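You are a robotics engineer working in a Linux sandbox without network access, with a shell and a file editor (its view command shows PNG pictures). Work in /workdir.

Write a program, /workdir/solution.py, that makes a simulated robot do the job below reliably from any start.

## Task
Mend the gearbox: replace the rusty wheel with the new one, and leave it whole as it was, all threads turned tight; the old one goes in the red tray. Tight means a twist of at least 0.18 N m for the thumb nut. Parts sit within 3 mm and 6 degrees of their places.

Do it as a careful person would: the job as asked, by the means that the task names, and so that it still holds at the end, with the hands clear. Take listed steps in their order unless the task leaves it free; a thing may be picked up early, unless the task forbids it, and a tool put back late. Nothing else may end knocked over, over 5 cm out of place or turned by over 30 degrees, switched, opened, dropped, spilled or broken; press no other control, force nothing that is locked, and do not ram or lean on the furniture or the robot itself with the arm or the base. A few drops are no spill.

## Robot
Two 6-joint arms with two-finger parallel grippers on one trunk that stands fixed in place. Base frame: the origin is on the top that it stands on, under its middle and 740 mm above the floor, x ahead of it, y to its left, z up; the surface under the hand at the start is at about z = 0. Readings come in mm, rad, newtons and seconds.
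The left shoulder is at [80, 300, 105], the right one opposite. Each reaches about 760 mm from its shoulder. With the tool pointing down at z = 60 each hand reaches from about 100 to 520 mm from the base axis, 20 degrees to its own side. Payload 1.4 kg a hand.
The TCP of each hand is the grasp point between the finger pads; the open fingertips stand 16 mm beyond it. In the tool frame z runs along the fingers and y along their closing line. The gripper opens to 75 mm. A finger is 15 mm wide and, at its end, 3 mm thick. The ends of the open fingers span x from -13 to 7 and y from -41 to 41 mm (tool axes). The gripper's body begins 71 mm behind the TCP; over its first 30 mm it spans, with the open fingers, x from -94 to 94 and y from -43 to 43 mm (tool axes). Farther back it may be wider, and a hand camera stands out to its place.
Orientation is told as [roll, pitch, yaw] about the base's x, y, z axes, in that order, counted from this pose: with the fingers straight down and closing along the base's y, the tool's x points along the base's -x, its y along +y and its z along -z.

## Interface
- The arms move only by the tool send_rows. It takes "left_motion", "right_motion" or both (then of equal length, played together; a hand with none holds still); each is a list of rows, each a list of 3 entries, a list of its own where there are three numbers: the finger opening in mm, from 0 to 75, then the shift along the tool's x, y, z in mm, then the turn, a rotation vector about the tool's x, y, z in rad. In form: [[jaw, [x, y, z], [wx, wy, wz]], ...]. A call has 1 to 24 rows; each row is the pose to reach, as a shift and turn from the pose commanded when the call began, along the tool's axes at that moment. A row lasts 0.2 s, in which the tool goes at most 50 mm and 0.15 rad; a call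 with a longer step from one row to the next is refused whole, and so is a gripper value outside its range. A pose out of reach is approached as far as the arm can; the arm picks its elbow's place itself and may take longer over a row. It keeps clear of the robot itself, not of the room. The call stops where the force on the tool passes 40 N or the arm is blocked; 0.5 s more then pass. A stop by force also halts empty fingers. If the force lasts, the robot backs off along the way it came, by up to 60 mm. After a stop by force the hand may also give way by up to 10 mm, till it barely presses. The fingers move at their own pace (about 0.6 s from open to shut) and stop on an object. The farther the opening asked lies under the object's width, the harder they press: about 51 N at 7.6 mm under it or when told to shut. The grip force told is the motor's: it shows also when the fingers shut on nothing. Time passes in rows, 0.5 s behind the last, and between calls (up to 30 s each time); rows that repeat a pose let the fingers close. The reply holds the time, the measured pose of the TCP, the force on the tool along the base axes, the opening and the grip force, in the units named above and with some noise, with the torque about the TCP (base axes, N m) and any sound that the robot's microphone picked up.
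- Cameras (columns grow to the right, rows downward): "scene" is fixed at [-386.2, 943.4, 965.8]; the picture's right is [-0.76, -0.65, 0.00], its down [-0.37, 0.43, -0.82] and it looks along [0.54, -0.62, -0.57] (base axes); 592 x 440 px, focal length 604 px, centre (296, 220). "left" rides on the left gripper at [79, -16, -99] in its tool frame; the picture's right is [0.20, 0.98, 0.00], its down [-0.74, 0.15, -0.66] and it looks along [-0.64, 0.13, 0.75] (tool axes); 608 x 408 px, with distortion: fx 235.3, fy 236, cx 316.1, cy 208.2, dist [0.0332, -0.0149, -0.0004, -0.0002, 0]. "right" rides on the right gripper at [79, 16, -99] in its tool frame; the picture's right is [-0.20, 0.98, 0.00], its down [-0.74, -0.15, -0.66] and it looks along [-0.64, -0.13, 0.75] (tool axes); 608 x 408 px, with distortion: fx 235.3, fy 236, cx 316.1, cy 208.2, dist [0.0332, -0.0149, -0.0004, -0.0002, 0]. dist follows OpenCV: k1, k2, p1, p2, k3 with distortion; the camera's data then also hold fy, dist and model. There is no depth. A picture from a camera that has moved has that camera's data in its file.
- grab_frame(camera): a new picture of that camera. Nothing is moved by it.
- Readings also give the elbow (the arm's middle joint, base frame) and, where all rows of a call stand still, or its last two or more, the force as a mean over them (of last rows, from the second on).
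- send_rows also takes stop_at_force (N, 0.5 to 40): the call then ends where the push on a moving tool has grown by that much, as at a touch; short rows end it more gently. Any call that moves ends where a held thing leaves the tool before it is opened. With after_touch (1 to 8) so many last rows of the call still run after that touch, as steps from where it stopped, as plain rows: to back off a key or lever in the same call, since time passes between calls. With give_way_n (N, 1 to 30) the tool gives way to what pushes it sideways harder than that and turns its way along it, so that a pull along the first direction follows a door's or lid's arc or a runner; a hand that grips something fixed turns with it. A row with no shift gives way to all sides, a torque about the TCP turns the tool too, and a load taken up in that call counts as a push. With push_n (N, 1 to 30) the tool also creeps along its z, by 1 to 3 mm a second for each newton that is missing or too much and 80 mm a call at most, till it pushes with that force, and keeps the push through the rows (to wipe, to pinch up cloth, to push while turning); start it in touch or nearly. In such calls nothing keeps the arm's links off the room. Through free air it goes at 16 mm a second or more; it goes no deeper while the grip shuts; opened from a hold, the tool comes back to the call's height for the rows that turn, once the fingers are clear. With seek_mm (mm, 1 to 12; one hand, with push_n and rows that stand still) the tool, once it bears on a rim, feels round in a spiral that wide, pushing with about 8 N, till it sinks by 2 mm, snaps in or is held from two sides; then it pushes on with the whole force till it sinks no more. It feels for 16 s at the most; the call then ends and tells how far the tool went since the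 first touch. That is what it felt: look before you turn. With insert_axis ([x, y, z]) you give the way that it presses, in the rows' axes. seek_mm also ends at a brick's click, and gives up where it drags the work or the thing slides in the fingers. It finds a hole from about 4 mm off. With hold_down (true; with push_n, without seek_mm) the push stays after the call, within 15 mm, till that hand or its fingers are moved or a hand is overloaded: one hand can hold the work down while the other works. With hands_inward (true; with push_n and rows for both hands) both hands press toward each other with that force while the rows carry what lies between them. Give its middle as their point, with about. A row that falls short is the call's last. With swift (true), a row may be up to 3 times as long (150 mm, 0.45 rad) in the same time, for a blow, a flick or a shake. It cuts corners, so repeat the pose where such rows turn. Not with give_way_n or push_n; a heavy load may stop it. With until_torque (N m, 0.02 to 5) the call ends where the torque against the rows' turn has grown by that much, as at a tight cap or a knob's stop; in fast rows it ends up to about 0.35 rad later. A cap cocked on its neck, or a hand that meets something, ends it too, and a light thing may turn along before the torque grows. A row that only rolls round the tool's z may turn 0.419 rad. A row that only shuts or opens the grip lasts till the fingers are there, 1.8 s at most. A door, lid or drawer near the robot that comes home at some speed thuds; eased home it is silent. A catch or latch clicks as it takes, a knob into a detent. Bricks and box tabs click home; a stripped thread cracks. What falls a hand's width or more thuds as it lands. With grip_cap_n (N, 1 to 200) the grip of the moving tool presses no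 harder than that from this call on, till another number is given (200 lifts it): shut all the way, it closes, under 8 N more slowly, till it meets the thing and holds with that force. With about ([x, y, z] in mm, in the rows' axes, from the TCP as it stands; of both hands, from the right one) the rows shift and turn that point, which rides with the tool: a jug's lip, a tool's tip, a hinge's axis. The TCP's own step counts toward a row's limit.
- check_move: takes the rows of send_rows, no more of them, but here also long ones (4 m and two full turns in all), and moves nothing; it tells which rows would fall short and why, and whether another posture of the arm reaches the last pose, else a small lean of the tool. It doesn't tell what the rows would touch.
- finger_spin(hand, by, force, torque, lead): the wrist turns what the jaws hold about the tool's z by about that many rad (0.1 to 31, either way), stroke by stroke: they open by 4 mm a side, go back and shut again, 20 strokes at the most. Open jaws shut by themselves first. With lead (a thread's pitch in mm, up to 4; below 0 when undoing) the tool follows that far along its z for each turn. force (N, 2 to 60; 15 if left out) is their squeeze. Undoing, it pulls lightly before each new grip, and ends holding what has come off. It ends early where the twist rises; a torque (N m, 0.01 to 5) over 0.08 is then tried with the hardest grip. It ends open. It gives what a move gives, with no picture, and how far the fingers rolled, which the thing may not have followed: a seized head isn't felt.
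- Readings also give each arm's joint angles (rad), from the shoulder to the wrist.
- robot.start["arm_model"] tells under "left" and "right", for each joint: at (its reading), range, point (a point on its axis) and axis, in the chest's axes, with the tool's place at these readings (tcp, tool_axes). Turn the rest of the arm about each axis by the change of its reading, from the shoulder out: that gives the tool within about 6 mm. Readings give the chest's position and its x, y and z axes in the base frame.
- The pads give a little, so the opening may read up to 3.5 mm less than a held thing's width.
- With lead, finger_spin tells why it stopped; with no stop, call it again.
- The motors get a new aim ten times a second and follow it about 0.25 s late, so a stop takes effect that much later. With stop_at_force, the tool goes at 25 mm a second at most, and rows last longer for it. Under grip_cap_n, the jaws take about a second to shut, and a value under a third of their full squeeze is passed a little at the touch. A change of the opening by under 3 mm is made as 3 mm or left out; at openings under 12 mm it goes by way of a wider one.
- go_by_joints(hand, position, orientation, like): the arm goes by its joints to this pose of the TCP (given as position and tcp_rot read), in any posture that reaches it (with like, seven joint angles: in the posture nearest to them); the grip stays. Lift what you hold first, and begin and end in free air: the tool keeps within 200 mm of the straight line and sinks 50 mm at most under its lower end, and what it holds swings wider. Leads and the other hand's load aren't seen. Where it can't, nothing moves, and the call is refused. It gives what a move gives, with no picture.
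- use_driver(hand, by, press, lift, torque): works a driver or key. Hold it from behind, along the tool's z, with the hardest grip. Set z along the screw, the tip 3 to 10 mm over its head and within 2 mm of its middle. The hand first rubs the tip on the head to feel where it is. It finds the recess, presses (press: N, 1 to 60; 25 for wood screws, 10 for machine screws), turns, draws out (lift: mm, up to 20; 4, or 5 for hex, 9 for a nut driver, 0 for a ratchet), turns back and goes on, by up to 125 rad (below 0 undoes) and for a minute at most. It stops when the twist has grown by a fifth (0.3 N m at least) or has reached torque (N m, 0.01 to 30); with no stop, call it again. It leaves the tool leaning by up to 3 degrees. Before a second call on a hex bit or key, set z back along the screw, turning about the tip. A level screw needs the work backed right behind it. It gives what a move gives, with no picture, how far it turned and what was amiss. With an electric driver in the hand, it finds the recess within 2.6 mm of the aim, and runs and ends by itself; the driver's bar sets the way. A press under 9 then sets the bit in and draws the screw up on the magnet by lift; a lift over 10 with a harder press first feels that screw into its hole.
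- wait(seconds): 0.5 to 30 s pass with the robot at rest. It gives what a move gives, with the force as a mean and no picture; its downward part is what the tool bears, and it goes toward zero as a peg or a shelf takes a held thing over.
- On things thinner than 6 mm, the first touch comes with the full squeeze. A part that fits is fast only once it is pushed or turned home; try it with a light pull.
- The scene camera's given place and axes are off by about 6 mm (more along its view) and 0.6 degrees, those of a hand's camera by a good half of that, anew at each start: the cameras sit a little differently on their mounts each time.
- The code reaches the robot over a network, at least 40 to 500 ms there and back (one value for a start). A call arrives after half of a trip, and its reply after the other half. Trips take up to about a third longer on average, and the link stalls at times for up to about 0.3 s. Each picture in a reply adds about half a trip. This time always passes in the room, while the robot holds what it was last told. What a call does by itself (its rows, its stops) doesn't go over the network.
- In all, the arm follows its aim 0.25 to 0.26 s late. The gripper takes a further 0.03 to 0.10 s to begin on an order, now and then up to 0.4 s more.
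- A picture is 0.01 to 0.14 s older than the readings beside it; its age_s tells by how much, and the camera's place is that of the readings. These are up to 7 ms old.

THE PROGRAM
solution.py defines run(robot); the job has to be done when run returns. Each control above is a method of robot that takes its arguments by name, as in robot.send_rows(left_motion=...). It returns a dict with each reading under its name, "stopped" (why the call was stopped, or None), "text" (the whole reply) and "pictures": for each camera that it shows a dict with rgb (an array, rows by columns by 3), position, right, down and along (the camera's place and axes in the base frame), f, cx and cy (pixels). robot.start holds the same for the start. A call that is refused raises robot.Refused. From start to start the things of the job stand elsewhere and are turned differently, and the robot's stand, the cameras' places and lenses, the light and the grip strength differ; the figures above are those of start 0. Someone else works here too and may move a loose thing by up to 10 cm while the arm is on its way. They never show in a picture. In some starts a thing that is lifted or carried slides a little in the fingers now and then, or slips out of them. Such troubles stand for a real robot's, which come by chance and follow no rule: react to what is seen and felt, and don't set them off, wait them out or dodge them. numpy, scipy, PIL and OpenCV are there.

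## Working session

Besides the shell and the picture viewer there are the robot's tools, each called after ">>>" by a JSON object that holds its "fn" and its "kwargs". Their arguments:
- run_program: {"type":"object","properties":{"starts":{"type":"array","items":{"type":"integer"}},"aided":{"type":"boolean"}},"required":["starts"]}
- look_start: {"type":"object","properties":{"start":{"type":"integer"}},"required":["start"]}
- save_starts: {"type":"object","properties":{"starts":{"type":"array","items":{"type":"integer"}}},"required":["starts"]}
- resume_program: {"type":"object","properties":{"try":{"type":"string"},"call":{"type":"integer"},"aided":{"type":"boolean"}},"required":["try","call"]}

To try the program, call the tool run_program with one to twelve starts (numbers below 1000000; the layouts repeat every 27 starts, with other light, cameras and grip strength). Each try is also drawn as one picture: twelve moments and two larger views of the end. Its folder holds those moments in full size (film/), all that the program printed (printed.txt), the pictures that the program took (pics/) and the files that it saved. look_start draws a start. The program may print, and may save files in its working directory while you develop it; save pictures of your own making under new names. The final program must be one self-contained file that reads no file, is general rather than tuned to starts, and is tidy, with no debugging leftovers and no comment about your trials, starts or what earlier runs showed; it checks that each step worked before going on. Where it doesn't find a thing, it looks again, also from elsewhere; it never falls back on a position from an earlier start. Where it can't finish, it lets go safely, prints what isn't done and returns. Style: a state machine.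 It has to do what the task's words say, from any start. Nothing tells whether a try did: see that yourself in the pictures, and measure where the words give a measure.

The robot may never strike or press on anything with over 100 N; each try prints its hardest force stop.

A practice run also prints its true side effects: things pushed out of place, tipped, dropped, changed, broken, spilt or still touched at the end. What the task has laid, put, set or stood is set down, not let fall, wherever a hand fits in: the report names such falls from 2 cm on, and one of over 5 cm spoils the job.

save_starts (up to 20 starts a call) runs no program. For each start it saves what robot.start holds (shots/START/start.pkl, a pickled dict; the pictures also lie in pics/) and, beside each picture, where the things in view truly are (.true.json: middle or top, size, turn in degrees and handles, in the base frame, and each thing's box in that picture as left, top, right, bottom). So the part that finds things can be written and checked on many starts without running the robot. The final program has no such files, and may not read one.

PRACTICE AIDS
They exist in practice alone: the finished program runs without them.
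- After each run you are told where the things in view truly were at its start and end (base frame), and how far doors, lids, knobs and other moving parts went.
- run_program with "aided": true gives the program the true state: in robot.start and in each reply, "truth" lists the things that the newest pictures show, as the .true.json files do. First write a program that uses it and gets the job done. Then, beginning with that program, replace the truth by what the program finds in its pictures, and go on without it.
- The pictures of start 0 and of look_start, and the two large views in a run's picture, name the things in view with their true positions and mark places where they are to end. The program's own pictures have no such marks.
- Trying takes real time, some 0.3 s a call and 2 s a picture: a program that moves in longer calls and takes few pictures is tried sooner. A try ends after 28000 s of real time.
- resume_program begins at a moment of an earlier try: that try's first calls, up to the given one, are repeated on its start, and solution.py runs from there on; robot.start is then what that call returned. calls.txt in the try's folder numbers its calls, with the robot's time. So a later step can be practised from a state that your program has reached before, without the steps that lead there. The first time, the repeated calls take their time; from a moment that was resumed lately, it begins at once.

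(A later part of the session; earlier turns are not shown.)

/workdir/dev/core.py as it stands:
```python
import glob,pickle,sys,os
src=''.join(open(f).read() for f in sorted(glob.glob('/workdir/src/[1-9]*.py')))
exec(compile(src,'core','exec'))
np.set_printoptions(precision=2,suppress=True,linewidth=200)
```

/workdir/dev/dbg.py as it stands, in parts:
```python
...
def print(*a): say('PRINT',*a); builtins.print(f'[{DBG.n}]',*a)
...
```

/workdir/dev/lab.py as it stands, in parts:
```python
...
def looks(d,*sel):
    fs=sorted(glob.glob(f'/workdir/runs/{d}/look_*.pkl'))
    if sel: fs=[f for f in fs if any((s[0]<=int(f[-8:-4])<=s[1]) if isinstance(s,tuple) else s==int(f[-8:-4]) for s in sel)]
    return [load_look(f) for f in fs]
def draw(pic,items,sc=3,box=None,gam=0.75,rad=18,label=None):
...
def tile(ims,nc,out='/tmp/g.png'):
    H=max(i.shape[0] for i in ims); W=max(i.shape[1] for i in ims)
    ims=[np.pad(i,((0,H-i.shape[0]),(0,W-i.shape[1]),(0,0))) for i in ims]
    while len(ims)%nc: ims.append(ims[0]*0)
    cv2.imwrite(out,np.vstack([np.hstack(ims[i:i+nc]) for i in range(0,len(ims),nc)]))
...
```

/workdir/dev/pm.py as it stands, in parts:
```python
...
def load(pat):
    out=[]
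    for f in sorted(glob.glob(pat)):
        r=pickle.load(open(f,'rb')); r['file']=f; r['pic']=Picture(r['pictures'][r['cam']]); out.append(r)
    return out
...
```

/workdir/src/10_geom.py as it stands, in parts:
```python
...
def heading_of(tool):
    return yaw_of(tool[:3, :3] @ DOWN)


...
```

>>> {"fn": "run_program", "kwargs": {"starts": [27,31,36,38,40,41,45,48,28,32,46,50], "aided": true}}

```text
start 27: the program ran to its end; ended at 524 s after 295 calls; force stops 0; side effects: oh cover is still touched; picture: runs/018_start27/film.png
truly, at the start (base frame, mm): gearbox housing middle [251.0, -32.0, 29.0], turned -91.0 degrees; new wheel middle [442.0, 218.0, 17.0], turned 31.0 degrees; gear cover middle [205.0, -31.0, 53.0], turned -91.0 degrees; thumb nut middle [215.0, 43.0, 55.0], turned -91.0 degrees; thumb nut middle [212.0, -105.0, 55.0], turned -91.0 degrees; crank middle [263.0, -54.0, 76.0], turned -76.0 degrees; rusty wheel middle [214.0, -10.0, 45.0], turned -91.0 degrees; scrap top [333.0, -290.0, 4.0], turned -62.0 degrees; red tray middle [333.0, -290.0, 16.0], turned -62.0 degrees; green parts tray middle [340.0, 260.0, 6.0], turned -90.0 degrees; opener leaflet middle [599.0, 339.0, 133.0], turned -91.0 degrees; yellow t-shirt middle [568.0, -33.0, 38.0], its own corners (two of the hem, then the upper outer ends) [[653.0, -44.0, 2.0], [563.0, -60.0, 2.0], [550.0, 67.0, 1.0], [625.0, -108.0, 2.0]], the middle of its top edge [479.0, 27.0, 1.0], 17% lying open
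truly, at the end (base frame, mm): gearbox housing middle [251.0, -32.0, 29.0], turned -91.0 degrees; brass gear middle [214.0, -53.0, 46.0], turned -75.0 degrees; new wheel middle [442.0, 218.0, 17.0], turned 31.0 degrees; gear cover middle [210.0, -43.0, 139.0], turned -28.0 degrees; thumb nut middle [210.0, 181.0, 9.0], turned 125.0 degrees; thumb nut middle [342.0, -136.0, 9.0], turned -3.0 degrees; crank middle [250.0, -432.0, 19.0], turned -135.0 degrees; rusty wheel middle [214.0, -10.0, 45.0], turned -91.0 degrees; scrap top [333.0, -290.0, 4.0], turned -62.0 degrees; green parts tray middle [340.0, 260.0, 6.0], turned -90.0 degrees; red tray middle [333.0, -290.0, 16.0], turned -62.0 degrees; opener leaflet middle [599.0, 339.0, 133.0], turned -91.0 degrees; yellow t-shirt middle [568.0, -33.0, 38.0], its own corners (two of the hem, then the upper outer ends) [[653.0, -44.0, 2.0], [563.0, -60.0, 2.0], [550.0, 67.0, 1.0], [625.0, -108.0, 2.0]], the middle of its top edge [479.0, 27.0, 1.0], 17% lying open
[215] Trouble with 'take off the cover': there is no room for the cover.
[231] Trouble with 'take off the cover': there is no room for the cover.
[247] Trouble with 'take off the cover': there is no room for the cover.
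[263] Trouble with 'take off the cover': there is no room for the cover.
[279] Trouble with 'take off the cover': there is no room for the cover.
[295] The right hand is not clear: there is no room for the cover.
[295] Not done: take off the cover; put the rusty wheel in the red tray; put in the new wheel; put the cover back; turn the thumb nuts on tight; put the crank back; look the work over.
[295] END 523.4

start 31: the program ran to its end; ended at 360 s after 149 calls; force stops 0; side effects: none; picture: runs/018_start31/film.png
truly, at the start (base frame, mm): gearbox housing middle [284.0, 46.0, 29.0], turned -111.0 degrees; new wheel middle [433.0, 267.0, 17.0], turned -7.0 degrees; gear cover middle [241.0, 62.0, 53.0], turned -111.0 degrees; thumb nut middle [275.0, 129.0, 55.0], turned -111.0 degrees; thumb nut middle [223.0, -10.0, 55.0], turned -111.0 degrees; crank middle [288.0, 21.0, 76.0], turned -96.0 degrees; rusty wheel middle [256.0, 79.0, 45.0], turned -111.0 degrees; scrap top [396.0, -238.0, 4.0], turned -97.0 degrees; red tray middle [396.0, -238.0, 16.0], turned -97.0 degrees; green parts tray middle [357.0, 387.0, 6.0], turned -87.0 degrees; opener leaflet middle [595.0, 402.0, 133.0], turned -91.0 degrees; yellow t-shirt middle [568.0, 67.0, 38.0], its own corners (two of the hem, then the upper outer ends) [[653.0, 56.0, 2.0], [563.0, 40.0, 2.0], [550.0, 167.0, 1.0], [625.0, -8.0, 2.0]], the middle of its top edge [479.0, 127.0, 1.0], 17% lying open
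truly, at the end (base frame, mm): gearbox housing middle [284.0, 46.0, 29.0], turned -111.0 degrees; brass gear middle [241.0, 39.0, 46.0], turned -95.0 degrees; new wheel middle [433.0, 267.0, 17.0], turned -7.0 degrees; gear cover middle [241.0, 62.0, 53.0], turned -111.0 degrees; thumb nut middle [275.0, 129.0, 55.0], turned -111.0 degrees; thumb nut middle [223.0, -10.0, 55.0], turned -111.0 degrees; crank middle [328.0, -8.0, 34.0], turned -99.0 degrees; rusty wheel middle [256.0, 79.0, 45.0], turned -111.0 degrees; scrap top [396.0, -238.0, 4.0], turned -97.0 degrees; red tray middle [396.0, -238.0, 16.0], turned -97.0 degrees
[44] Trouble with 'take off the crank': the crank has slipped out.
[144] Trouble with 'take off the crank': the crank is nowhere to be seen.
[145] Trouble with 'take off the crank': the left hand was stopped on its way.
[146] Trouble with 'take off the crank': the left hand was stopped on its way.
[147] Trouble with 'take off the crank': the left hand was stopped on its way.
[148] The right hand is not clear: the left hand was stopped on its way.
[149] The left hand is not clear: the left hand was stopped on its way.
[149] Not done: take off the crank; take off the thumb nuts; take off the cover; put the rusty wheel in the red tray; put in the new wheel; put the cover back; turn the thumb nuts on tight; put the crank back; look the work over.
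[149] END 359.6

start 36: the program ran to its end; ended at 96 s after 57 calls; force stops 0; side effects: none; picture: runs/018_start36/film.png
truly, at the start (base frame, mm): gearbox housing middle [191.0, -30.0, 29.0], turned -86.0 degrees; new wheel middle [157.0, 158.0, 17.0], turned 66.0 degrees; gear cover middle [145.0, -33.0, 53.0], turned -86.0 degrees; thumb nut middle [149.0, 41.0, 55.0], turned -86.0 degrees; thumb nut middle [158.0, -106.0, 55.0], turned -86.0 degrees; crank middle [204.0, -51.0, 76.0], turned -71.0 degrees; rusty wheel middle [152.0, -11.0, 45.0], turned -86.0 degrees; scrap top [358.0, -297.0, 4.0], turned -106.0 degrees; red tray middle [358.0, -297.0, 16.0], turned -106.0 degrees; opener leaflet middle [534.0, 337.0, 133.0], turned -99.0 degrees; green parts tray middle [298.0, 232.0, 6.0], turned -63.0 degrees; yellow t-shirt middle [518.0, -33.0, 38.0], its own corners (two of the hem, then the upper outer ends) [[603.0, -44.0, 2.0], [513.0, -60.0, 2.0], [500.0, 67.0, 1.0], [575.0, -108.0, 2.0]], the middle of its top edge [429.0, 27.0, 1.0], 17% lying open
truly, at the end (base frame, mm): gearbox housing middle [191.0, -30.0, 29.0], turned -86.0 degrees; gear cover middle [145.0, -33.0, 53.0], turned -86.0 degrees; thumb nut middle [149.0, 41.0, 55.0], turned -86.0 degrees; thumb nut middle [158.0, -106.0, 55.0], turned -86.0 degrees; crank middle [204.0, -51.0, 76.0], turned -71.0 degrees; rusty wheel middle [152.0, -11.0, 45.0], turned -86.0 degrees; scrap top [358.0, -297.0, 4.0], turned -106.0 degrees; red tray middle [358.0, -297.0, 16.0], turned -106.0 degrees; green parts tray middle [298.0, 232.0, 6.0], turned -63.0 degrees; opener leaflet middle [534.0, 337.0, 133.0], turned -99.0 degrees
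[11] Trouble with 'find the gearbox, the new wheel and the red tray': the right hand doesn't find the gearbox.
[22] Trouble with 'find the gearbox, the new wheel and the red tray': the right hand doesn't find the gearbox.
[33] Trouble with 'find the gearbox, the new wheel and the red tray': the right hand doesn't find the gearbox.
[44] Trouble with 'find the gearbox, the new wheel and the red tray': the right hand doesn't find the gearbox.
[55] Trouble with 'find the gearbox, the new wheel and the red tray': the right hand doesn't find the gearbox.
[57] Not done: find the gearbox, the new wheel and the red tray; take off the crank; take off the thumb nuts; take off the cover; put the rusty wheel in the red tray; put in the new wheel; put the cover back; turn the thumb nuts on tight; put the crank back; look the work over.
[57] END 95.7

start 38: the program ran to its end; ended at 583 s after 255 calls; force stops 0; side effects: none; picture: runs/018_start38/film.png
truly, at the start (base frame, mm): gearbox housing middle [323.0, -159.0, 29.0], turned -77.0 degrees; new wheel middle [223.0, 231.0, 17.0], turned -99.0 degrees; gear cover middle [278.0, -169.0, 53.0], turned -77.0 degrees; thumb nut middle [269.0, -96.0, 55.0], turned -77.0 degrees; thumb nut middle [303.0, -240.0, 55.0], turned -77.0 degrees; crank middle [340.0, -177.0, 76.0], turned -62.0 degrees; rusty wheel middle [281.0, -147.0, 45.0], turned -77.0 degrees; scrap top [415.0, -430.0, 4.0], turned -52.0 degrees; red tray middle [415.0, -430.0, 16.0], turned -52.0 degrees; opener leaflet middle [613.0, 239.0, 133.0], turned -90.0 degrees; green parts tray middle [397.0, 98.0, 6.0], turned -89.0 degrees; yellow t-shirt middle [568.0, -133.0, 38.0], its own corners (two of the hem, then the upper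 outer ends) [[653.0, -144.0, 2.0], [563.0, -160.0, 2.0], [550.0, -33.0, 1.0], [625.0, -208.0, 2.0]], the middle of its top edge [479.0, -73.0, 1.0], 17% lying open
truly, at the end (base frame, mm): gearbox housing middle [323.0, -159.0, 29.0], turned -77.0 degrees; brass gear middle [291.0, -189.0, 46.0], turned -61.0 degrees; new wheel middle [223.0, 231.0, 17.0], turned -99.0 degrees; gear cover middle [95.0, 77.0, 12.0], turned -91.0 degrees; thumb nut middle [244.0, -385.0, 9.0], turned -76.0 degrees; thumb nut middle [98.0, -105.0, 9.0], turned 16.0 degrees; crank middle [178.0, 54.0, 19.0], turned -1.0 degrees; rusty wheel middle [412.0, -436.0, 21.0], turned -121.0 degrees; scrap top [415.0, -430.0, 4.0], turned -52.0 degrees; red tray middle [415.0, -430.0, 16.0], turned -52.0 degrees; green parts tray middle [397.0, 98.0, 6.0], turned -89.0 degrees; opener leaflet middle [613.0, 239.0, 133.0], turned -90.0 degrees; yellow t-shirt middle [568.0, -133.0, 38.0], its own corners (two of the hem, then the upper outer ends) [[653.0, -144.0, 2.0], [563.0, -160.0, 2.0], [550.0, -33.0, 1.0], [625.0, -208.0, 2.0]], the middle of its top edge [479.0, -73.0, 1.0], 17% lying open
[249] Trouble with 'put in the new wheel': the left hand was stopped on its way.
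[250] Trouble with 'put in the new wheel': the left hand was stopped on its way.
[251] Trouble with 'put in the new wheel': the left hand was stopped on its way.
[252] Trouble with 'put in the new wheel': the left hand was stopped on its way.
[253] Trouble with 'put in the new wheel': the left hand was stopped on its way.
[255] Not done: put in the new wheel; put the cover back; turn the thumb nuts on tight; put the crank back; look the work over.
[255] END 583.1

start 40: the program ran to its end; ended at 577 s after 297 calls; force stops 0; side effects: oh cover is still touched; picture: runs/018_start40/film.png
truly, at the start (base frame, mm): gearbox housing middle [304.0, -162.0, 29.0], turned -104.0 degrees; new wheel middle [437.0, 33.0, 17.0], turned 91.0 degrees; gear cover middle [260.0, -151.0, 53.0], turned -104.0 degrees; thumb nut middle [286.0, -81.0, 55.0], turned -104.0 degrees; thumb nut middle [250.0, -225.0, 55.0], turned -104.0 degrees; crank middle [311.0, -186.0, 76.0], turned -89.0 degrees; rusty wheel middle [273.0, -132.0, 45.0], turned -104.0 degrees; scrap top [400.0, -442.0, 4.0], turned -74.0 degrees; red tray middle [400.0, -442.0, 16.0], turned -74.0 degrees; green parts tray middle [397.0, 142.0, 6.0], turned -85.0 degrees; opener leaflet middle [601.0, 212.0, 133.0], turned -88.0 degrees; yellow t-shirt middle [568.0, -133.0, 38.0], its own corners (two of the hem, then the upper outer ends) [[653.0, -144.0, 2.0], [563.0, -160.0, 2.0], [550.0, -33.0, 1.0], [625.0, -208.0, 2.0]], the middle of its top edge [479.0, -73.0, 1.0], 17% lying open
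truly, at the end (base frame, mm): gearbox housing middle [304.0, -162.0, 29.0], turned -104.0 degrees; brass gear middle [263.0, -173.0, 46.0], turned -89.0 degrees; new wheel middle [437.0, 33.0, 17.0], turned 91.0 degrees; gear cover middle [212.0, -37.0, 139.0], turned -25.0 degrees; thumb nut middle [124.0, -106.0, 9.0], turned 62.0 degrees; thumb nut middle [255.0, -378.0, 9.0], turned -149.0 degrees; crank middle [147.0, 40.0, 19.0], turned 3.0 degrees; rusty wheel middle [273.0, -132.0, 45.0], turned -104.0 degrees; green parts tray middle [397.0, 142.0, 6.0], turned -85.0 degrees; yellow t-shirt middle [568.0, -133.0, 38.0], its own corners (two of the hem, then the upper outer ends) [[653.0, -144.0, 2.0], [563.0, -160.0, 2.0], [550.0, -33.0, 1.0], [625.0, -208.0, 2.0]], the middle of its top edge [479.0, -73.0, 1.0], 17% lying open; opener leaflet middle [601.0, 212.0, 133.0], turned -88.0 degrees
[217] Trouble with 'take off the cover': there is no room for the cover.
[233] Trouble with 'take off the cover': there is no room for the cover.
[249] Trouble with 'take off the cover': there is no room for the cover.
[265] Trouble with 'take off the cover': there is no room for the cover.
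[281] Trouble with 'take off the cover': there is no room for the cover.
[297] The right hand is not clear: there is no room for the cover.
[297] Not done: take off the cover; put the rusty wheel in the red tray; put in the new wheel; put the cover back; turn the thumb nuts on tight; put the crank back; look the work over.
[297] END 576.6

start 41: the program ran to its end; ended at 99 s after 49 calls; force stops 0; side effects: none; picture: runs/018_start41/film.png
truly, at the start (base frame, mm): gearbox housing middle [329.0, 12.0, 29.0], turned -90.0 degrees; new wheel middle [214.0, 344.0, 17.0], turned 120.0 degrees; gear cover middle [283.0, 13.0, 53.0], turned -90.0 degrees; thumb nut middle [292.0, 86.0, 55.0], turned -90.0 degrees; thumb nut middle [291.0, -62.0, 55.0], turned -90.0 degrees; crank middle [341.0, -10.0, 76.0], turned -75.0 degrees; rusty wheel middle [292.0, 34.0, 45.0], turned -90.0 degrees; scrap top [428.0, -235.0, 4.0], turned -68.0 degrees; green parts tray middle [356.0, 241.0, 6.0], turned -102.0 degrees; red tray middle [428.0, -235.0, 16.0], turned -68.0 degrees; opener leaflet middle [582.0, 307.0, 133.0], turned -88.0 degrees; yellow t-shirt middle [568.0, -33.0, 38.0], its own corners (two of the hem, then the upper outer ends) [[653.0, -44.0, 2.0], [563.0, -60.0, 2.0], [550.0, 67.0, 1.0], [625.0, -108.0, 2.0]], the middle of its top edge [479.0, 27.0, 1.0], 17% lying open
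truly, at the end (base frame, mm): gearbox housing middle [329.0, 12.0, 29.0], turned -90.0 degrees; brass gear middle [291.0, -9.0, 46.0], turned -75.0 degrees; new wheel middle [214.0, 344.0, 17.0], turned 120.0 degrees; gear cover middle [283.0, 13.0, 53.0], turned -90.0 degrees; thumb nut middle [292.0, 86.0, 55.0], turned -90.0 degrees; thumb nut middle [291.0, -62.0, 55.0], turned -90.0 degrees; crank middle [341.0, -10.0, 76.0], turned -75.0 degrees; rusty wheel middle [292.0, 34.0, 45.0], turned -90.0 degrees; scrap top [428.0, -235.0, 4.0], turned -68.0 degrees; green parts tray middle [356.0, 241.0, 6.0], turned -102.0 degrees; opener leaflet middle [582.0, 307.0, 133.0], turned -88.0 degrees
[43] Trouble with 'find the gearbox, the new wheel and the red tray': the right hand was stopped on its way.
[44] Trouble with 'find the gearbox, the new wheel and the red tray': the right hand was stopped on its way.
[45] Trouble with 'find the gearbox, the new wheel and the red tray': the right hand was stopped on its way.
[46] Trouble with 'find the gearbox, the new wheel and the red tray': the right hand was stopped on its way.
[47] Trouble with 'find the gearbox, the new wheel and the red tray': the right hand was stopped on its way.
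[48] The right hand is not clear: the right hand was stopped on its way.
[49] The left hand is not clear: the right hand was stopped on its way.
[49] Not done: find the gearbox, the new wheel and the red tray; take off the crank; take off the thumb nuts; take off the cover; put the rusty wheel in the red tray; put in the new wheel; put the cover back; turn the thumb nuts on tight; put the crank back; look the work over.
[49] END 99.3

start 45: the program ran to its end; ended at 163 s after 57 calls; force stops 0; side effects: none; picture: runs/018_start45/film.png
truly, at the start (base frame, mm): gearbox housing middle [234.0, 66.0, 29.0], turned -53.0 degrees; new wheel middle [343.0, 475.0, 17.0], turned -31.0 degrees; gear cover middle [198.0, 39.0, 53.0], turned -53.0 degrees; thumb nut middle [159.0, 102.0, 55.0], turned -53.0 degrees; thumb nut middle [249.0, -15.0, 55.0], turned -53.0 degrees; crank middle [257.0, 56.0, 76.0], turned -38.0 degrees; rusty wheel middle [191.0, 60.0, 45.0], turned -53.0 degrees; scrap top [368.0, -231.0, 4.0], turned -113.0 degrees; red tray middle [368.0, -231.0, 16.0], turned -113.0 degrees; green parts tray middle [295.0, 338.0, 6.0], turned -113.0 degrees; opener leaflet middle [526.0, 434.0, 133.0], turned -91.0 degrees; yellow t-shirt middle [518.0, 67.0, 38.0], its own corners (two of the hem, then the upper outer ends) [[603.0, 56.0, 2.0], [513.0, 40.0, 2.0], [500.0, 167.0, 1.0], [575.0, -8.0, 2.0]], the middle of its top edge [429.0, 127.0, 1.0], 17% lying open
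truly, at the end (base frame, mm): gearbox housing middle [234.0, 66.0, 29.0], turned -53.0 degrees; new wheel middle [343.0, 475.0, 17.0], turned -31.0 degrees; scrap top [368.0, -231.0, 4.0], turned -113.0 degrees; green parts tray middle [295.0, 338.0, 6.0], turned -113.0 degrees; red tray middle [368.0, -231.0, 16.0], turned -113.0 degrees; opener leaflet middle [526.0, 434.0, 133.0], turned -91.0 degrees; yellow t-shirt middle [518.0, 67.0, 38.0], its own corners (two of the hem, then the upper outer ends) [[603.0, 56.0, 2.0], [513.0, 40.0, 2.0], [500.0, 167.0, 1.0], [575.0, -8.0, 2.0]], the middle of its top edge [429.0, 127.0, 1.0], 17% lying open
[11] Trouble with 'find the gearbox, the new wheel and the red tray': the right hand doesn't find the gearbox.
[22] Trouble with 'find the gearbox, the new wheel and the red tray': the right hand doesn't find the gearbox.
[33] Trouble with 'find the gearbox, the new wheel and the red tray': the right hand doesn't find the gearbox.
[44] Trouble with 'find the gearbox, the new wheel and the red tray': the right hand doesn't find the gearbox.
[55] Trouble with 'find the gearbox, the new wheel and the red tray': the right hand doesn't find the gearbox.
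[57] Not done: find the gearbox, the new wheel and the red tray; take off the crank; take off the thumb nuts; take off the cover; put the rusty wheel in the red tray; put in the new wheel; put the cover back; turn the thumb nuts on tight; put the crank back; look the work over.
[57] END 162.7

start 48: the program ran to its end; ended at 495 s after 299 calls; force stops 0; side effects: none; picture: runs/018_start48/film.png
truly, at the start (base frame, mm): gearbox housing middle [278.0, 37.0, 29.0], turned -94.0 degrees; new wheel middle [234.0, 393.0, 17.0], turned -92.0 degrees; gear cover middle [233.0, 40.0, 53.0], turned -94.0 degrees; thumb nut middle [246.0, 113.0, 55.0], turned -94.0 degrees; thumb nut middle [236.0, -35.0, 55.0], turned -94.0 degrees; crank middle [289.0, 14.0, 76.0], turned -79.0 degrees; rusty wheel middle [242.0, 60.0, 45.0], turned -94.0 degrees; scrap top [389.0, -195.0, 4.0], turned -71.0 degrees; green parts tray middle [355.0, 365.0, 6.0], turned -66.0 degrees; red tray middle [389.0, -195.0, 16.0], turned -71.0 degrees; opener leaflet middle [602.0, 418.0, 133.0], turned -93.0 degrees; yellow t-shirt middle [568.0, 67.0, 38.0], its own corners (two of the hem, then the upper outer ends) [[653.0, 56.0, 2.0], [563.0, 40.0, 2.0], [550.0, 167.0, 1.0], [625.0, -8.0, 2.0]], the middle of its top edge [479.0, 127.0, 1.0], 17% lying open
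truly, at the end (base frame, mm): gearbox housing middle [278.0, 37.0, 29.0], turned -94.0 degrees; brass gear middle [240.0, 18.0, 46.0], turned -79.0 degrees; new wheel middle [242.0, 61.0, 45.0], turned -153.0 degrees; gear cover middle [114.0, 472.0, 12.0], turned -28.0 degrees; thumb nut middle [241.0, 245.0, 9.0], turned 75.0 degrees; thumb nut middle [229.0, -174.0, 9.0], turned -53.0 degrees; crank middle [395.0, 246.0, 19.0], turned -44.0 degrees; rusty wheel middle [377.0, -189.0, 21.0], turned -88.0 degrees; scrap top [389.0, -195.0, 4.0], turned -71.0 degrees; green parts tray middle [355.0, 365.0, 6.0], turned -66.0 degrees; red tray middle [389.0, -195.0, 16.0], turned -71.0 degrees; opener leaflet middle [602.0, 418.0, 133.0], turned -93.0 degrees
[298] Trouble with 'put the cover back': no hand can take the cover.
[298] Trouble with 'put the cover back': no hand can take the cover.
[298] Trouble with 'put the cover back': no hand can take the cover.
[298] Trouble with 'put the cover back': no hand can take the cover.
[298] Trouble with 'put the cover back': no hand can take the cover.
[299] Not done: put the cover back; turn the thumb nuts on tight; put the crank back; look the work over.
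[299] END 495.2

start 28: the program ran to its end; ended at 694 s after 525 calls; force stops 0; side effects: oh nut0 is still touched; picture: runs/018_start28/film.png
truly, at the start (base frame, mm): gearbox housing middle [236.0, 12.0, 29.0], turned -99.0 degrees; new wheel middle [312.0, 289.0, 27.0], turned 37.0 degrees; gear cover middle [191.0, 20.0, 53.0], turned -99.0 degrees; thumb nut middle [211.0, 91.0, 55.0], turned -99.0 degrees; thumb nut middle [188.0, -55.0, 55.0], turned -99.0 degrees; crank middle [245.0, -11.0, 76.0], turned -84.0 degrees; rusty wheel middle [203.0, 39.0, 45.0], turned -99.0 degrees; scrap top [379.0, -348.0, 4.0], turned -66.0 degrees; green parts tray middle [342.0, 300.0, 6.0], turned -70.0 degrees; red tray middle [379.0, -348.0, 16.0], turned -66.0 degrees; opener leaflet middle [581.0, 321.0, 133.0], turned -100.0 degrees; yellow t-shirt middle [568.0, -33.0, 38.0], its own corners (two of the hem, then the upper outer ends) [[653.0, -44.0, 2.0], [563.0, -60.0, 2.0], [550.0, 67.0, 1.0], [625.0, -108.0, 2.0]], the middle of its top edge [479.0, 27.0, 1.0], 17% lying open
truly, at the end (base frame, mm): gearbox housing middle [236.0, 12.0, 29.0], turned -99.0 degrees; brass gear middle [196.0, -2.0, 46.0], turned -85.0 degrees; new wheel middle [203.0, 40.0, 45.0], turned -8.0 degrees; gear cover middle [192.0, 20.0, 53.0], turned -99.0 degrees; thumb nut middle [80.0, 186.0, 15.0], turned -65.0 degrees; thumb nut middle [338.0, -141.0, 9.0], turned -22.0 degrees; crank middle [256.0, 482.0, 19.0], turned 13.0 degrees; rusty wheel middle [371.0, -361.0, 21.0], turned -122.0 degrees; scrap top [379.0, -348.0, 4.0], turned -66.0 degrees; red tray middle [379.0, -348.0, 16.0], turned -66.0 degrees; green parts tray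 middle [342.0, 300.0, 6.0], turned -70.0 degrees; opener leaflet middle [581.0, 321.0, 133.0], turned -100.0 degrees; yellow t-shirt middle [568.0, -33.0, 38.0], its own corners (two of the hem, then the upper outer ends) [[653.0, -44.0, 2.0], [563.0, -60.0, 2.0], [550.0, 67.0, 1.0], [625.0, -108.0, 2.0]], the middle of its top edge [479.0, 27.0, 1.0], 17% lying open
[436] Trouble with 'turn the thumb nuts on tight': the thumb nut doesn't go on.
[495] Trouble with 'turn the thumb nuts on tight': the fingers have missed the thumb nut.
[503] Trouble with 'turn the thumb nuts on tight': the fingers have missed the thumb nut.
[513] Trouble with 'turn the thumb nuts on tight': the fingers have missed the thumb nut.
[523] Trouble with 'turn the thumb nuts on tight': the fingers have missed the thumb nut.
[524] The right hand is not clear: the left hand was stopped on its way.
[525] Not done: turn the thumb nuts on tight; put the crank back; look the work over.
[525] END 694.0

start 32: the program ran to its end; ended at 1468 s after 1028 calls; force stops 0; side effects: none; picture: runs/018_start32/film.png
truly, at the start (base frame, mm): gearbox housing middle [282.0, -30.0, 29.0], turned -137.0 degrees; new wheel middle [382.0, 333.0, 17.0], turned -54.0 degrees; gear cover middle [251.0, 4.0, 53.0], turned -137.0 degrees; thumb nut middle [311.0, 48.0, 55.0], turned -137.0 degrees; thumb nut middle [202.0, -52.0, 55.0], turned -137.0 degrees; crank middle [274.0, -54.0, 76.0], turned -122.0 degrees; rusty wheel middle [272.0, 12.0, 45.0], turned -137.0 degrees; scrap top [369.0, -352.0, 4.0], turned -69.0 degrees; red tray middle [369.0, -352.0, 16.0], turned -69.0 degrees; green parts tray middle [355.0, 238.0, 6.0], turned -91.0 degrees; opener leaflet middle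 [582.0, 325.0, 133.0], turned -89.0 degrees; yellow t-shirt middle [568.0, -33.0, 38.0], its own corners (two of the hem, then the upper outer ends) [[653.0, -44.0, 2.0], [563.0, -60.0, 2.0], [550.0, 67.0, 1.0], [625.0, -108.0, 2.0]], the middle of its top edge [479.0, 27.0, 1.0], 17% lying open
truly, at the end (base frame, mm): gearbox housing middle [282.0, -30.0, 29.0], turned -137.0 degrees; brass gear middle [241.0, -16.0, 46.0], turned -123.0 degrees; new wheel middle [272.0, 12.0, 45.0], turned -107.0 degrees; gear cover middle [251.0, 4.0, 53.0], turned -138.0 degrees; thumb nut middle [125.0, 99.0, 9.0], turned -64.0 degrees; thumb nut middle [288.0, -202.0, 9.0], turned 63.0 degrees; crank middle [311.0, 407.0, 19.0], turned -43.0 degrees; rusty wheel middle [369.0, -346.0, 21.0], turned -148.0 degrees; scrap top [369.0, -352.0, 4.0], turned -69.0 degrees; red tray middle [369.0, -352.0, 16.0], turned -69.0 degrees; green parts tray middle [355.0, 238.0, 6.0], turned -91.0 degrees; opener leaflet middle [582.0, 325.0, 133.0], turned -89.0 degrees
[334] Trouble with 'put in the new wheel': the new wheel doesn't go on.
[549] Trouble with 'turn the thumb nuts on tight': the thumb nut doesn't go on.
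[665] Trouble with 'turn the thumb nuts on tight': the thumb nut doesn't go on.
[794] Trouble with 'turn the thumb nuts on tight': the thumb nut doesn't go on.
[911] Trouble with 'turn the thumb nuts on tight': the thumb nut doesn't go on.
[1014] Trouble with 'turn the thumb nuts on tight': the thumb nut doesn't go on.
[1028] Not done: turn the thumb nuts on tight; put the crank back; look the work over.
[1028] END 1468.0

start 46: the program ran to its end; ended at 671 s after 542 calls; force stops 0; side effects: none; picture: runs/018_start46/film.png
truly, at the start (base frame, mm): gearbox housing middle [261.0, -49.0, 29.0], turned -86.0 degrees; new wheel middle [175.0, 210.0, 17.0], turned -98.0 degrees; gear cover middle [216.0, -52.0, 53.0], turned -86.0 degrees; thumb nut middle [219.0, 22.0, 55.0], turned -86.0 degrees; thumb nut middle [229.0, -126.0, 55.0], turned -86.0 degrees; crank middle [275.0, -71.0, 76.0], turned -71.0 degrees; rusty wheel middle [223.0, -31.0, 45.0], turned -86.0 degrees; scrap top [278.0, -348.0, 4.0], turned -115.0 degrees; opener leaflet middle [536.0, 317.0, 133.0], turned -96.0 degrees; green parts tray middle [294.0, 290.0, 6.0], turned -94.0 degrees; red tray middle [278.0, -348.0, 16.0], turned -115.0 degrees; yellow t-shirt middle [518.0, -33.0, 38.0], its own corners (two of the hem, then the upper outer ends) [[603.0, -44.0, 2.0], [513.0, -60.0, 2.0], [500.0, 67.0, 1.0], [575.0, -108.0, 2.0]], the middle of its top edge [429.0, 27.0, 1.0], 17% lying open
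truly, at the end (base frame, mm): gearbox housing middle [262.0, -49.0, 29.0], turned -87.0 degrees; brass gear middle [226.0, -73.0, 46.0], turned -71.0 degrees; new wheel middle [223.0, -30.0, 45.0], turned -26.0 degrees; gear cover middle [217.0, -52.0, 53.0], turned -86.0 degrees; thumb nut middle [147.0, 100.0, 15.0], turned 54.0 degrees; thumb nut middle [107.0, -108.0, 9.0], turned 151.0 degrees; crank middle [388.0, -250.0, 19.0], turned -118.0 degrees; rusty wheel middle [275.0, -346.0, 21.0], turned -118.0 degrees; scrap top [277.0, -348.0, 4.0], turned -115.0 degrees; red tray middle [277.0, -348.0, 16.0], turned -115.0 degrees; green parts tray middle [294.0, 290.0, 6.0], turned -94.0 degrees; yellow t-shirt middle [518.0, -33.0, 38.0], its own corners (two of the hem, then the upper outer ends) [[603.0, -44.0, 2.0], [513.0, -60.0, 2.0], [500.0, 67.0, 1.0], [575.0, -108.0, 2.0]], the middle of its top edge [429.0, 27.0, 1.0], 17% lying open; opener leaflet middle [536.0, 317.0, 133.0], turned -96.0 degrees
[488] Trouble with 'turn the thumb nuts on tight': the thumb nut doesn't go on.
[503] Trouble with 'turn the thumb nuts on tight': the fingers have missed the thumb nut.
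[516] Trouble with 'turn the thumb nuts on tight': the fingers have missed the thumb nut.
[532] Trouble with 'turn the thumb nuts on tight': the fingers have missed the thumb nut.
[541] Trouble with 'turn the thumb nuts on tight': the fingers have missed the thumb nut.
[542] The left hand is not clear: the left hand was stopped on its way.
[542] Not done: turn the thumb nuts on tight; put the crank back; look the work over.
[542] END 670.9

start 50: the program ran to its end; ended at 254 s after 102 calls; force stops 0; side effects: none; picture: runs/018_start50/film.png
truly, at the start (base frame, mm): gearbox housing middle [222.0, -105.0, 29.0], turned -85.0 degrees; new wheel middle [281.0, 171.0, 25.0], turned -173.0 degrees; gear cover middle [177.0, -109.0, 53.0], turned -85.0 degrees; thumb nut middle [178.0, -34.0, 55.0], turned -85.0 degrees; thumb nut middle [192.0, -182.0, 55.0], turned -85.0 degrees; crank middle [237.0, -126.0, 76.0], turned -70.0 degrees; rusty wheel middle [183.0, -87.0, 45.0], turned -85.0 degrees; scrap top [330.0, -398.0, 4.0], turned -66.0 degrees; red tray middle [330.0, -398.0, 16.0], turned -66.0 degrees; opener leaflet middle [545.0, 194.0, 133.0], turned -90.0 degrees; yellow t-shirt middle [517.0, -133.0, 38.0], its own corners (two of the hem, then the upper outer ends) [[603.0, -144.0, 2.0], [513.0, -161.0, 2.0], [500.0, -33.0, 1.0], [575.0, -208.0, 2.0]], the middle of its top edge [429.0, -73.0, 1.0], 17% lying open; green parts tray middle [295.0, 134.0, 6.0], turned -97.0 degrees
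truly, at the end (base frame, mm): gearbox housing middle [222.0, -105.0, 29.0], turned -85.0 degrees; new wheel middle [281.0, 171.0, 25.0], turned -173.0 degrees; gear cover middle [177.0, -109.0, 53.0], turned -85.0 degrees; thumb nut middle [178.0, -34.0, 55.0], turned -85.0 degrees; crank middle [237.0, -126.0, 76.0], turned -70.0 degrees; scrap top [330.0, -398.0, 4.0], turned -66.0 degrees; red tray middle [330.0, -398.0, 16.0], turned -66.0 degrees; green parts tray middle [295.0, 134.0, 6.0], turned -97.0 degrees; opener leaflet middle [545.0, 194.0, 133.0], turned -90.0 degrees; yellow t-shirt middle [517.0, -133.0, 38.0], its own corners (two of the hem, then the upper outer ends) [[603.0, -144.0, 2.0], [513.0, -161.0, 2.0], [500.0, -33.0, 1.0], [575.0, -208.0, 2.0]], the middle of its top edge [429.0, -73.0, 1.0], 17% lying open
[11] Trouble with 'find the gearbox, the new wheel and the red tray': the right hand doesn't find the gearbox.
[36] Trouble with 'find the gearbox, the new wheel and the red tray': the left hand was stopped on its way.
[58] Trouble with 'find the gearbox, the new wheel and the red tray': the left hand was stopped on its way.
[79] Trouble with 'find the gearbox, the new wheel and the red tray': the left hand was stopped on its way.
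[100] Trouble with 'find the gearbox, the new wheel and the red tray': the left hand was stopped on its way.
[102] Not done: find the gearbox, the new wheel and the red tray; take off the crank; take off the thumb nuts; take off the cover; put the rusty wheel in the red tray; put in the new wheel; put the cover back; turn the thumb nuts on tight; put the crank back; look the work over.
[102] END 253.7
```

```bash
cd /workdir; for s in 31 38 41 50 28 46; do echo "== $s"; grep -B2 '!!.*\(stopped\|reach\)' runs/018_start$s/log.txt | grep -v "torque grew" | cut -c1-330 | head -6; done
```

```text
== 31
[42 65s]   < squeeze left crank = None l p=[249.1  36.4  68.6] hd=-0.63 tilt=0.00 lead=[-0.2 -0.9 -1. ] F=[0.3, 1.7, 0.1] Mz=0.03 jaw=25.0
[43 65s]   < fit_held crank . = 0.54 grip at [ 0.43  0.38 -0.93] axis [0. 0.] yaw -75.6
[44 67s]   !! send_rows: heard: pop | stopped in row 7 (left hand): the held thing left the tool; the commanded pose is now the measured one
--
[144 350s] > crank_off
[144 350s]  > locate crank
== 38
[239 550s]   < spot new wheel . = True <243.9,233.2,1.9 y-8.8 t1.1> merit 0.91
[241 552s]   < spot new wheel . = True <243.7,232.8,2.6 y-8.5 t1.0> merit 0.90
[242 554s]   !! send_rows: left hand out of reach, approached as far as the arm can: row 2 (row 2: the arm would meet the robot's body; short by 8.0 mm and 0.0 rad)
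[243 555s]   !! send_rows: left hand out of reach, approached as far as the arm can: row 1 (row 1: the arm would meet the robot's body; short by 9.0 mm and 0.0 rad)
[244 555s]   < spot new wheel . = True <243.0,232.2,3.1 y-8.7 t1.1> merit 0.90
[245 557s]   !! send_rows: left hand out of reach, approached as far as the arm can: row 1 (row 1: the arm would meet the robot's body; short by 8.0 mm and 0.0 rad)
== 41
[41 86s]   < travel right <252.5,184.2,150.0 y103.9 t31.5> 75.00 = None r p=[253.9 184.9 153. ] hd=1.80 tilt=0.55 lead=[-1.5 -0.5 -3.1] F=[-1.2, -3.1, -1.8] Mz=-0.04 jaw=75.1
[42 86s]   < spot new wheel . = False <229.1,341.9,-2.7 y-2.5 t0.7> merit 0.38
[43 91s]   !! send_rows: right hand out of reach, approached as far as the arm can: row 15 (row 15: the arm would meet the robot's body; short by 16.0 mm and 0.052 rad)
[43 91s] PRINT Trouble with 'find the gearbox, the new wheel and the red tray': the right hand was stopped on its way.
[43 91s] > survey
[44 93s]  !! send_rows: right hand out of reach, approached as far as the arm can: row 4 (row 4: the arm would meet the robot's body; short by 9.0 mm and 0.017 rad)
== 50
[34 76s]   < travel right <269.5,-377.4,150.0 y-21.6 t8.6> 75.00 = None r p=[ 270.  -376.3  150.2] hd=-0.37 tilt=0.14 lead=[-0.5 -1.1 -0.3] F=[0.5, 0.0, 0.7] Mz=0.04 jaw=75.0
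[35 76s]   < spot red tray . = True <323.2,-405.2,0.7 y113.0 t1.3> merit 0.95
[36 83s]   !! send_rows: left hand out of reach, approached as far as the arm can: row 23 (row 23: the arm would meet the robot's body; short by 18.0 mm and 0.017 rad)
--
[56 131s]   < travel right <272.5,-379.2,150.0 y-21.8 t8.6> 75.00 = None r p=[ 272.5 -378.7  150.7] hd=-0.37 tilt=0.15 lead=[ 0.1 -0.5 -0.7] F=[0.5, 1.3, -0.1] Mz=0.01 jaw=75.0
[57 131s]   < spot red tray . = True <320.3,-409.0,0.4 y112.5 t1.1> merit 0.95
== 28
[523 688s] PRINT Trouble with 'turn the thumb nuts on tight': the fingers have missed the thumb nut.
[523 688s] > withdraw
[524 690s]  !! send_rows: stopped in row 3 (left hand): the held thing left the tool; the commanded pose is now the measured one
== 46
[541 669s] PRINT Trouble with 'turn the thumb nuts on tight': the fingers have missed the thumb nut.
[541 669s] > withdraw
[542 671s]  !! send_rows: stopped in row 7 (left hand): the held thing left the tool; the commanded pose is now the measured one
```

```bash
cd /workdir && for s in 36 45 50; do grep "find_box\|find_camera" runs/018_start$s/log.txt | head -6 | cut -c1-100; done; cat > /tmp/a.py <<'E'
exec(open('/workdir/dev/ov.py').read().split("if __name__")[0])
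ims=[]
for s in (36,45,50):
    for p in looks(f'018_start{s}',3,5,7): ims.append(draw(p,[],1,gam=1))
tile(ims,3)
E
python3 /tmp/a.py
```

```text
[1 0s]  < find_camera = True 
[3 4s]  < find_box . = (<111.4,-30.7,-8.1 y133.8 t1.6>, 0.16) 
[5 9s]  < find_box . = (None, 0) 
[7 12s]  < find_box . = (None, 0) 
[9 15s]  < find_box . = (None, 0) 
[11 18s]  < find_box . = (None, 0) 
[1 0s]  < find_camera = True 
[3 5s]  < find_box . = (<464.7,-105.7,-3.9 y-141.9 t3.1>, 0.16) 
[5 12s]  < find_box . = (<255.2,395.0,-5.9 y139.7 t4.4>, 0.29) 
[7 17s]  < find_box . = (<720.4,-53.7,-4.4 y-84.7 t7.1>, 0.17) 
[9 25s]  < find_box . = (None, 0) 
[11 28s]  < find_box . = (<320.0,-41.6,1.8 y-16.3 t6.2>, 0.16) 
[1 0s]  < find_camera = True 
[3 5s]  < find_box . = (<225.7,-103.2,-0.5 y-124.4 t3.7>, 0.15) 
[5 11s]  < find_box . = (None, 0) 
[7 15s]  < find_box . = (None, 0) 
[9 19s]  < find_box . = (<474.6,80.9,6.0 y14.7 t4.7>, 0.23) 
[11 25s]  < find_box . = (None, 0) 
```

View /tmp/g.png

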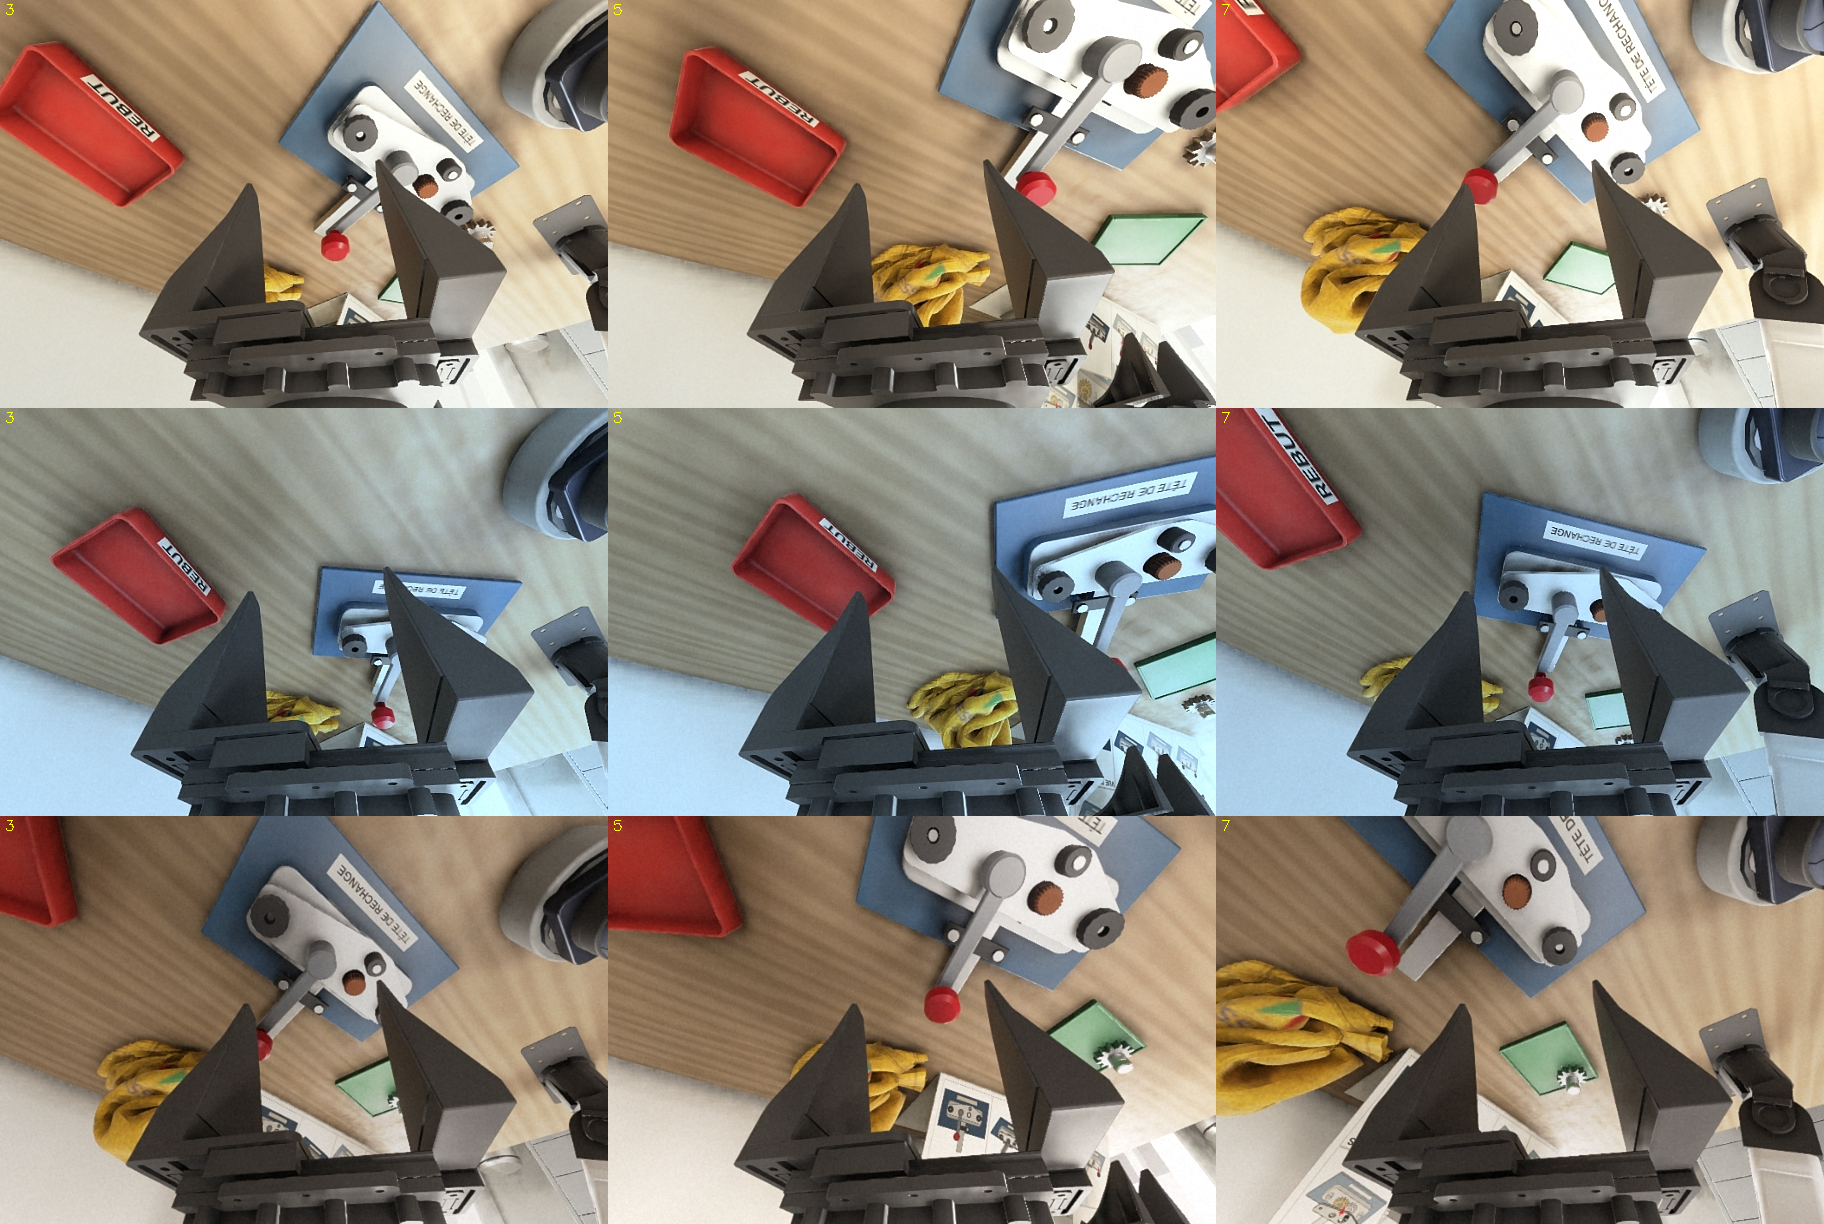

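```bash
cd /workdir && cat > dev/plays.py <<'E'
exec(open('/workdir/dev/core.py').read())
def plays(d):
    f=open(f'/workdir/runs/{d}/plays.pkl','rb'); out=[]
    while True:
        try: out.append(pickle.load(f))
        except EOFError: return out
def ps(T): return f'{T[:3,3].round(1)} hd {heading_of(T):.2f} z-axis {T[:3,2].round(2)}'
if __name__=='__main__' and len(sys.argv)>2:
    a,b=map(int,sys.argv[2].split('-'))
    for p in plays(sys.argv[1]):
        if a<=p['n']<=b: print(p['n'],p['side'][0],p['rows'],'read',ps(p['read']),'lead',(p['aim']-p['read'])[:3,3].round(1),'true',p['pose'][:3,3].round(1),'F',p['F'],p['jaw'],'/'.join(w for w in p['where'] if w not in 'w play glide'),*([p['q'].round(2)] if len(sys.argv)>3 else []))
E
for a in "018_start31 143-146" "018_start38 240-244" "018_start41 41-45" "018_start50 34-37"; do python3 dev/plays.py $a q; done; grep -n '!!' runs/018_start31/log.txt | cut -c1-250 | head -8; grep '!!' runs/018_start50/log.txt | head -3 | cut -c1-600
```

```text
143 l 9 read [ -24.1 -175.2  145.5] hd -0.99 z-axis [ 0.35 -0.52 -0.78] lead [0.1 1.2 1.6] true [ -30.  -182.7  148.4] F [-1.0, -3.1, 1.0] 74.9 glimpse/view/travel [1.86 0.52 1.16 0.99 2.07 0.74]
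145 l 30 read [  20.8 -126.6  168. ] hd -0.99 z-axis [ 0.34 -0.51 -0.79] lead [0. 0. 0.] true [  15.8 -135.2  171.6] F [-3.4, -6.4, 2.5] 74.9 glimpse/view/travel [1.78 0.29 1.39 0.97 2.03 0.67]
146 l 25 read [  22.  -125.6  167.6] hd -0.99 z-axis [ 0.34 -0.51 -0.79] lead [0. 0. 0.] true [  17.2 -134.3  171.2] F [-1.4, -2.7, 0.8] 74.9 glimpse/view/travel [1.77 0.28 1.4  0.96 2.02 0.66]
240 l 3 read [226.1 236.7  52. ] hd -0.19 z-axis [ 0.31 -0.05 -0.95] lead [-0.4  0.4 -1.6] true [244.4 232.4  59.6] F [0.1, -0.6, 2.6] 35.1 reach_for/close_in/move [ 0.38 -0.48  2.47  0.85  1.64  0.19]
242 l 3 read [226.2 236.6  39. ] hd -0.18 z-axis [ 0.31 -0.04 -0.95] lead [0. 0. 0.] true [244.6 232.   46.5] F [-0.2, 0.0, 1.1] 35.1 reach_for/close_in/move [ 0.39 -0.46  2.51  0.79  1.65  0.19]
243 l 1 read [225.5 236.3  38.1] hd -0.18 z-axis [ 0.3  -0.04 -0.95] lead [0. 0. 0.] true [243.9 231.7  45.5] F [0.3, 0.8, 0.1] 35.1 reach_for/close_in/settle [ 0.39 -0.46  2.52  0.78  1.65  0.2 ]
41 r 33 read [259.8 194.  162.2] hd 1.83 z-axis [-0.09  0.55 -0.83] lead [-1.5 -0.5 -3.1] true [253.9 184.9 153. ] F [-1.2, -3.1, -1.8] 75.1 glimpse/view/travel [ 1.13  0.87  0.48  1.29  1.25 -0.62]
43 r 18 read [-13.2 133.7 178.5] hd 0.87 z-axis [ 0.4   0.53 -0.75] lead [0. 0. 0.] true [-11.5 125.3 170.7] F [2.6, -2.8, -2.4] 75.1 glimpse/view/travel [1.88 0.34 1.3  1.04 2.14 0.87]
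44 r 19 read [ 17.9 120.2 181.4] hd 0.90 z-axis [ 0.36  0.51 -0.79] lead [0. 0. 0.] true [ 18.6 111.4 173.8] F [-3.8, 4.5, 1.1] 75.1 locate_box/view/travel [1.79 0.26 1.37 1.02 2.05 0.77]
45 r 17 read [ 18.  119.7 180. ] hd 0.90 z-axis [ 0.36  0.51 -0.78] lead [0. 0. 0.] true [ 18.8 111.  172.5] F [-2.8, 3.1, 1.1] 75.1 locate_box/view/travel [1.79 0.26 1.38 1.01 2.05 0.77]
34 r 7 read [ 276.8 -377.1  151.7] hd -0.39 z-axis [ 0.17 -0.05 -0.98] lead [-0.5 -1.1 -0.3] true [ 270.  -376.3  150.2] F [0.5, 0.0, 0.7] 75.0 glimpse/view/travel [-0.35 -0.15  1.84  1.27  1.56  0.04]
36 l 32 read [102.4 -65.8 175.6] hd -0.78 z-axis [ 0.37 -0.34 -0.86] lead [0. 0. 0.] true [ 91.9 -70.4 171.6] F [1.3, 4.9, -1.6] 75.0 glimpse/view/travel [1.55 0.15 1.48 1.13 1.95 0.7 ]
44:[44 67s]   !! send_rows: heard: pop | stopped in row 7 (left hand): the held thing left the tool; the commanded pose is now the measured one
140:[145 354s]   !! send_rows: left hand out of reach, approached as far as the arm can: row 6 (row 6: the arm would meet the robot's body; short by 6.0 mm and 0.0 rad)
144:[146 356s]   !! send_rows: left hand out of reach, approached as far as the arm can: row 3 (row 3: the arm would meet the robot's body; short by 23.0 mm and 0.017 rad)
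148:[147 357s]   !! send_rows: left hand out of reach, approached as far as the arm can: row 3 (row 3: the arm would meet the robot's body; short by 26.0 mm and 0.017 rad)
151:[148 358s]  !! send_rows: left hand out of reach, approached as far as the arm can: row 3 (row 3: the arm would meet the robot's body; short by 25.0 mm and 0.035 rad)
153:[149 360s]  !! send_rows: left hand out of reach, approached as far as the arm can: row 3 (row 3: the arm would meet the robot's body; short by 26.0 mm and 0.035 rad)
[36 83s]   !! send_rows: left hand out of reach, approached as far as the arm can: row 23 (row 23: the arm would meet the robot's body; short by 18.0 mm and 0.017 rad)
[58 138s]   !! send_rows: left hand out of reach, approached as far as the arm can: row 22 (row 22: the arm would meet the robot's body; short by 8.0 mm and 0.017 rad)
[79 192s]   !! send_rows: left hand out of reach, approached as far as the arm can: row 23 (row 23: the arm would meet the robot's body; short by 22.0 mm and 0.017 rad)
```

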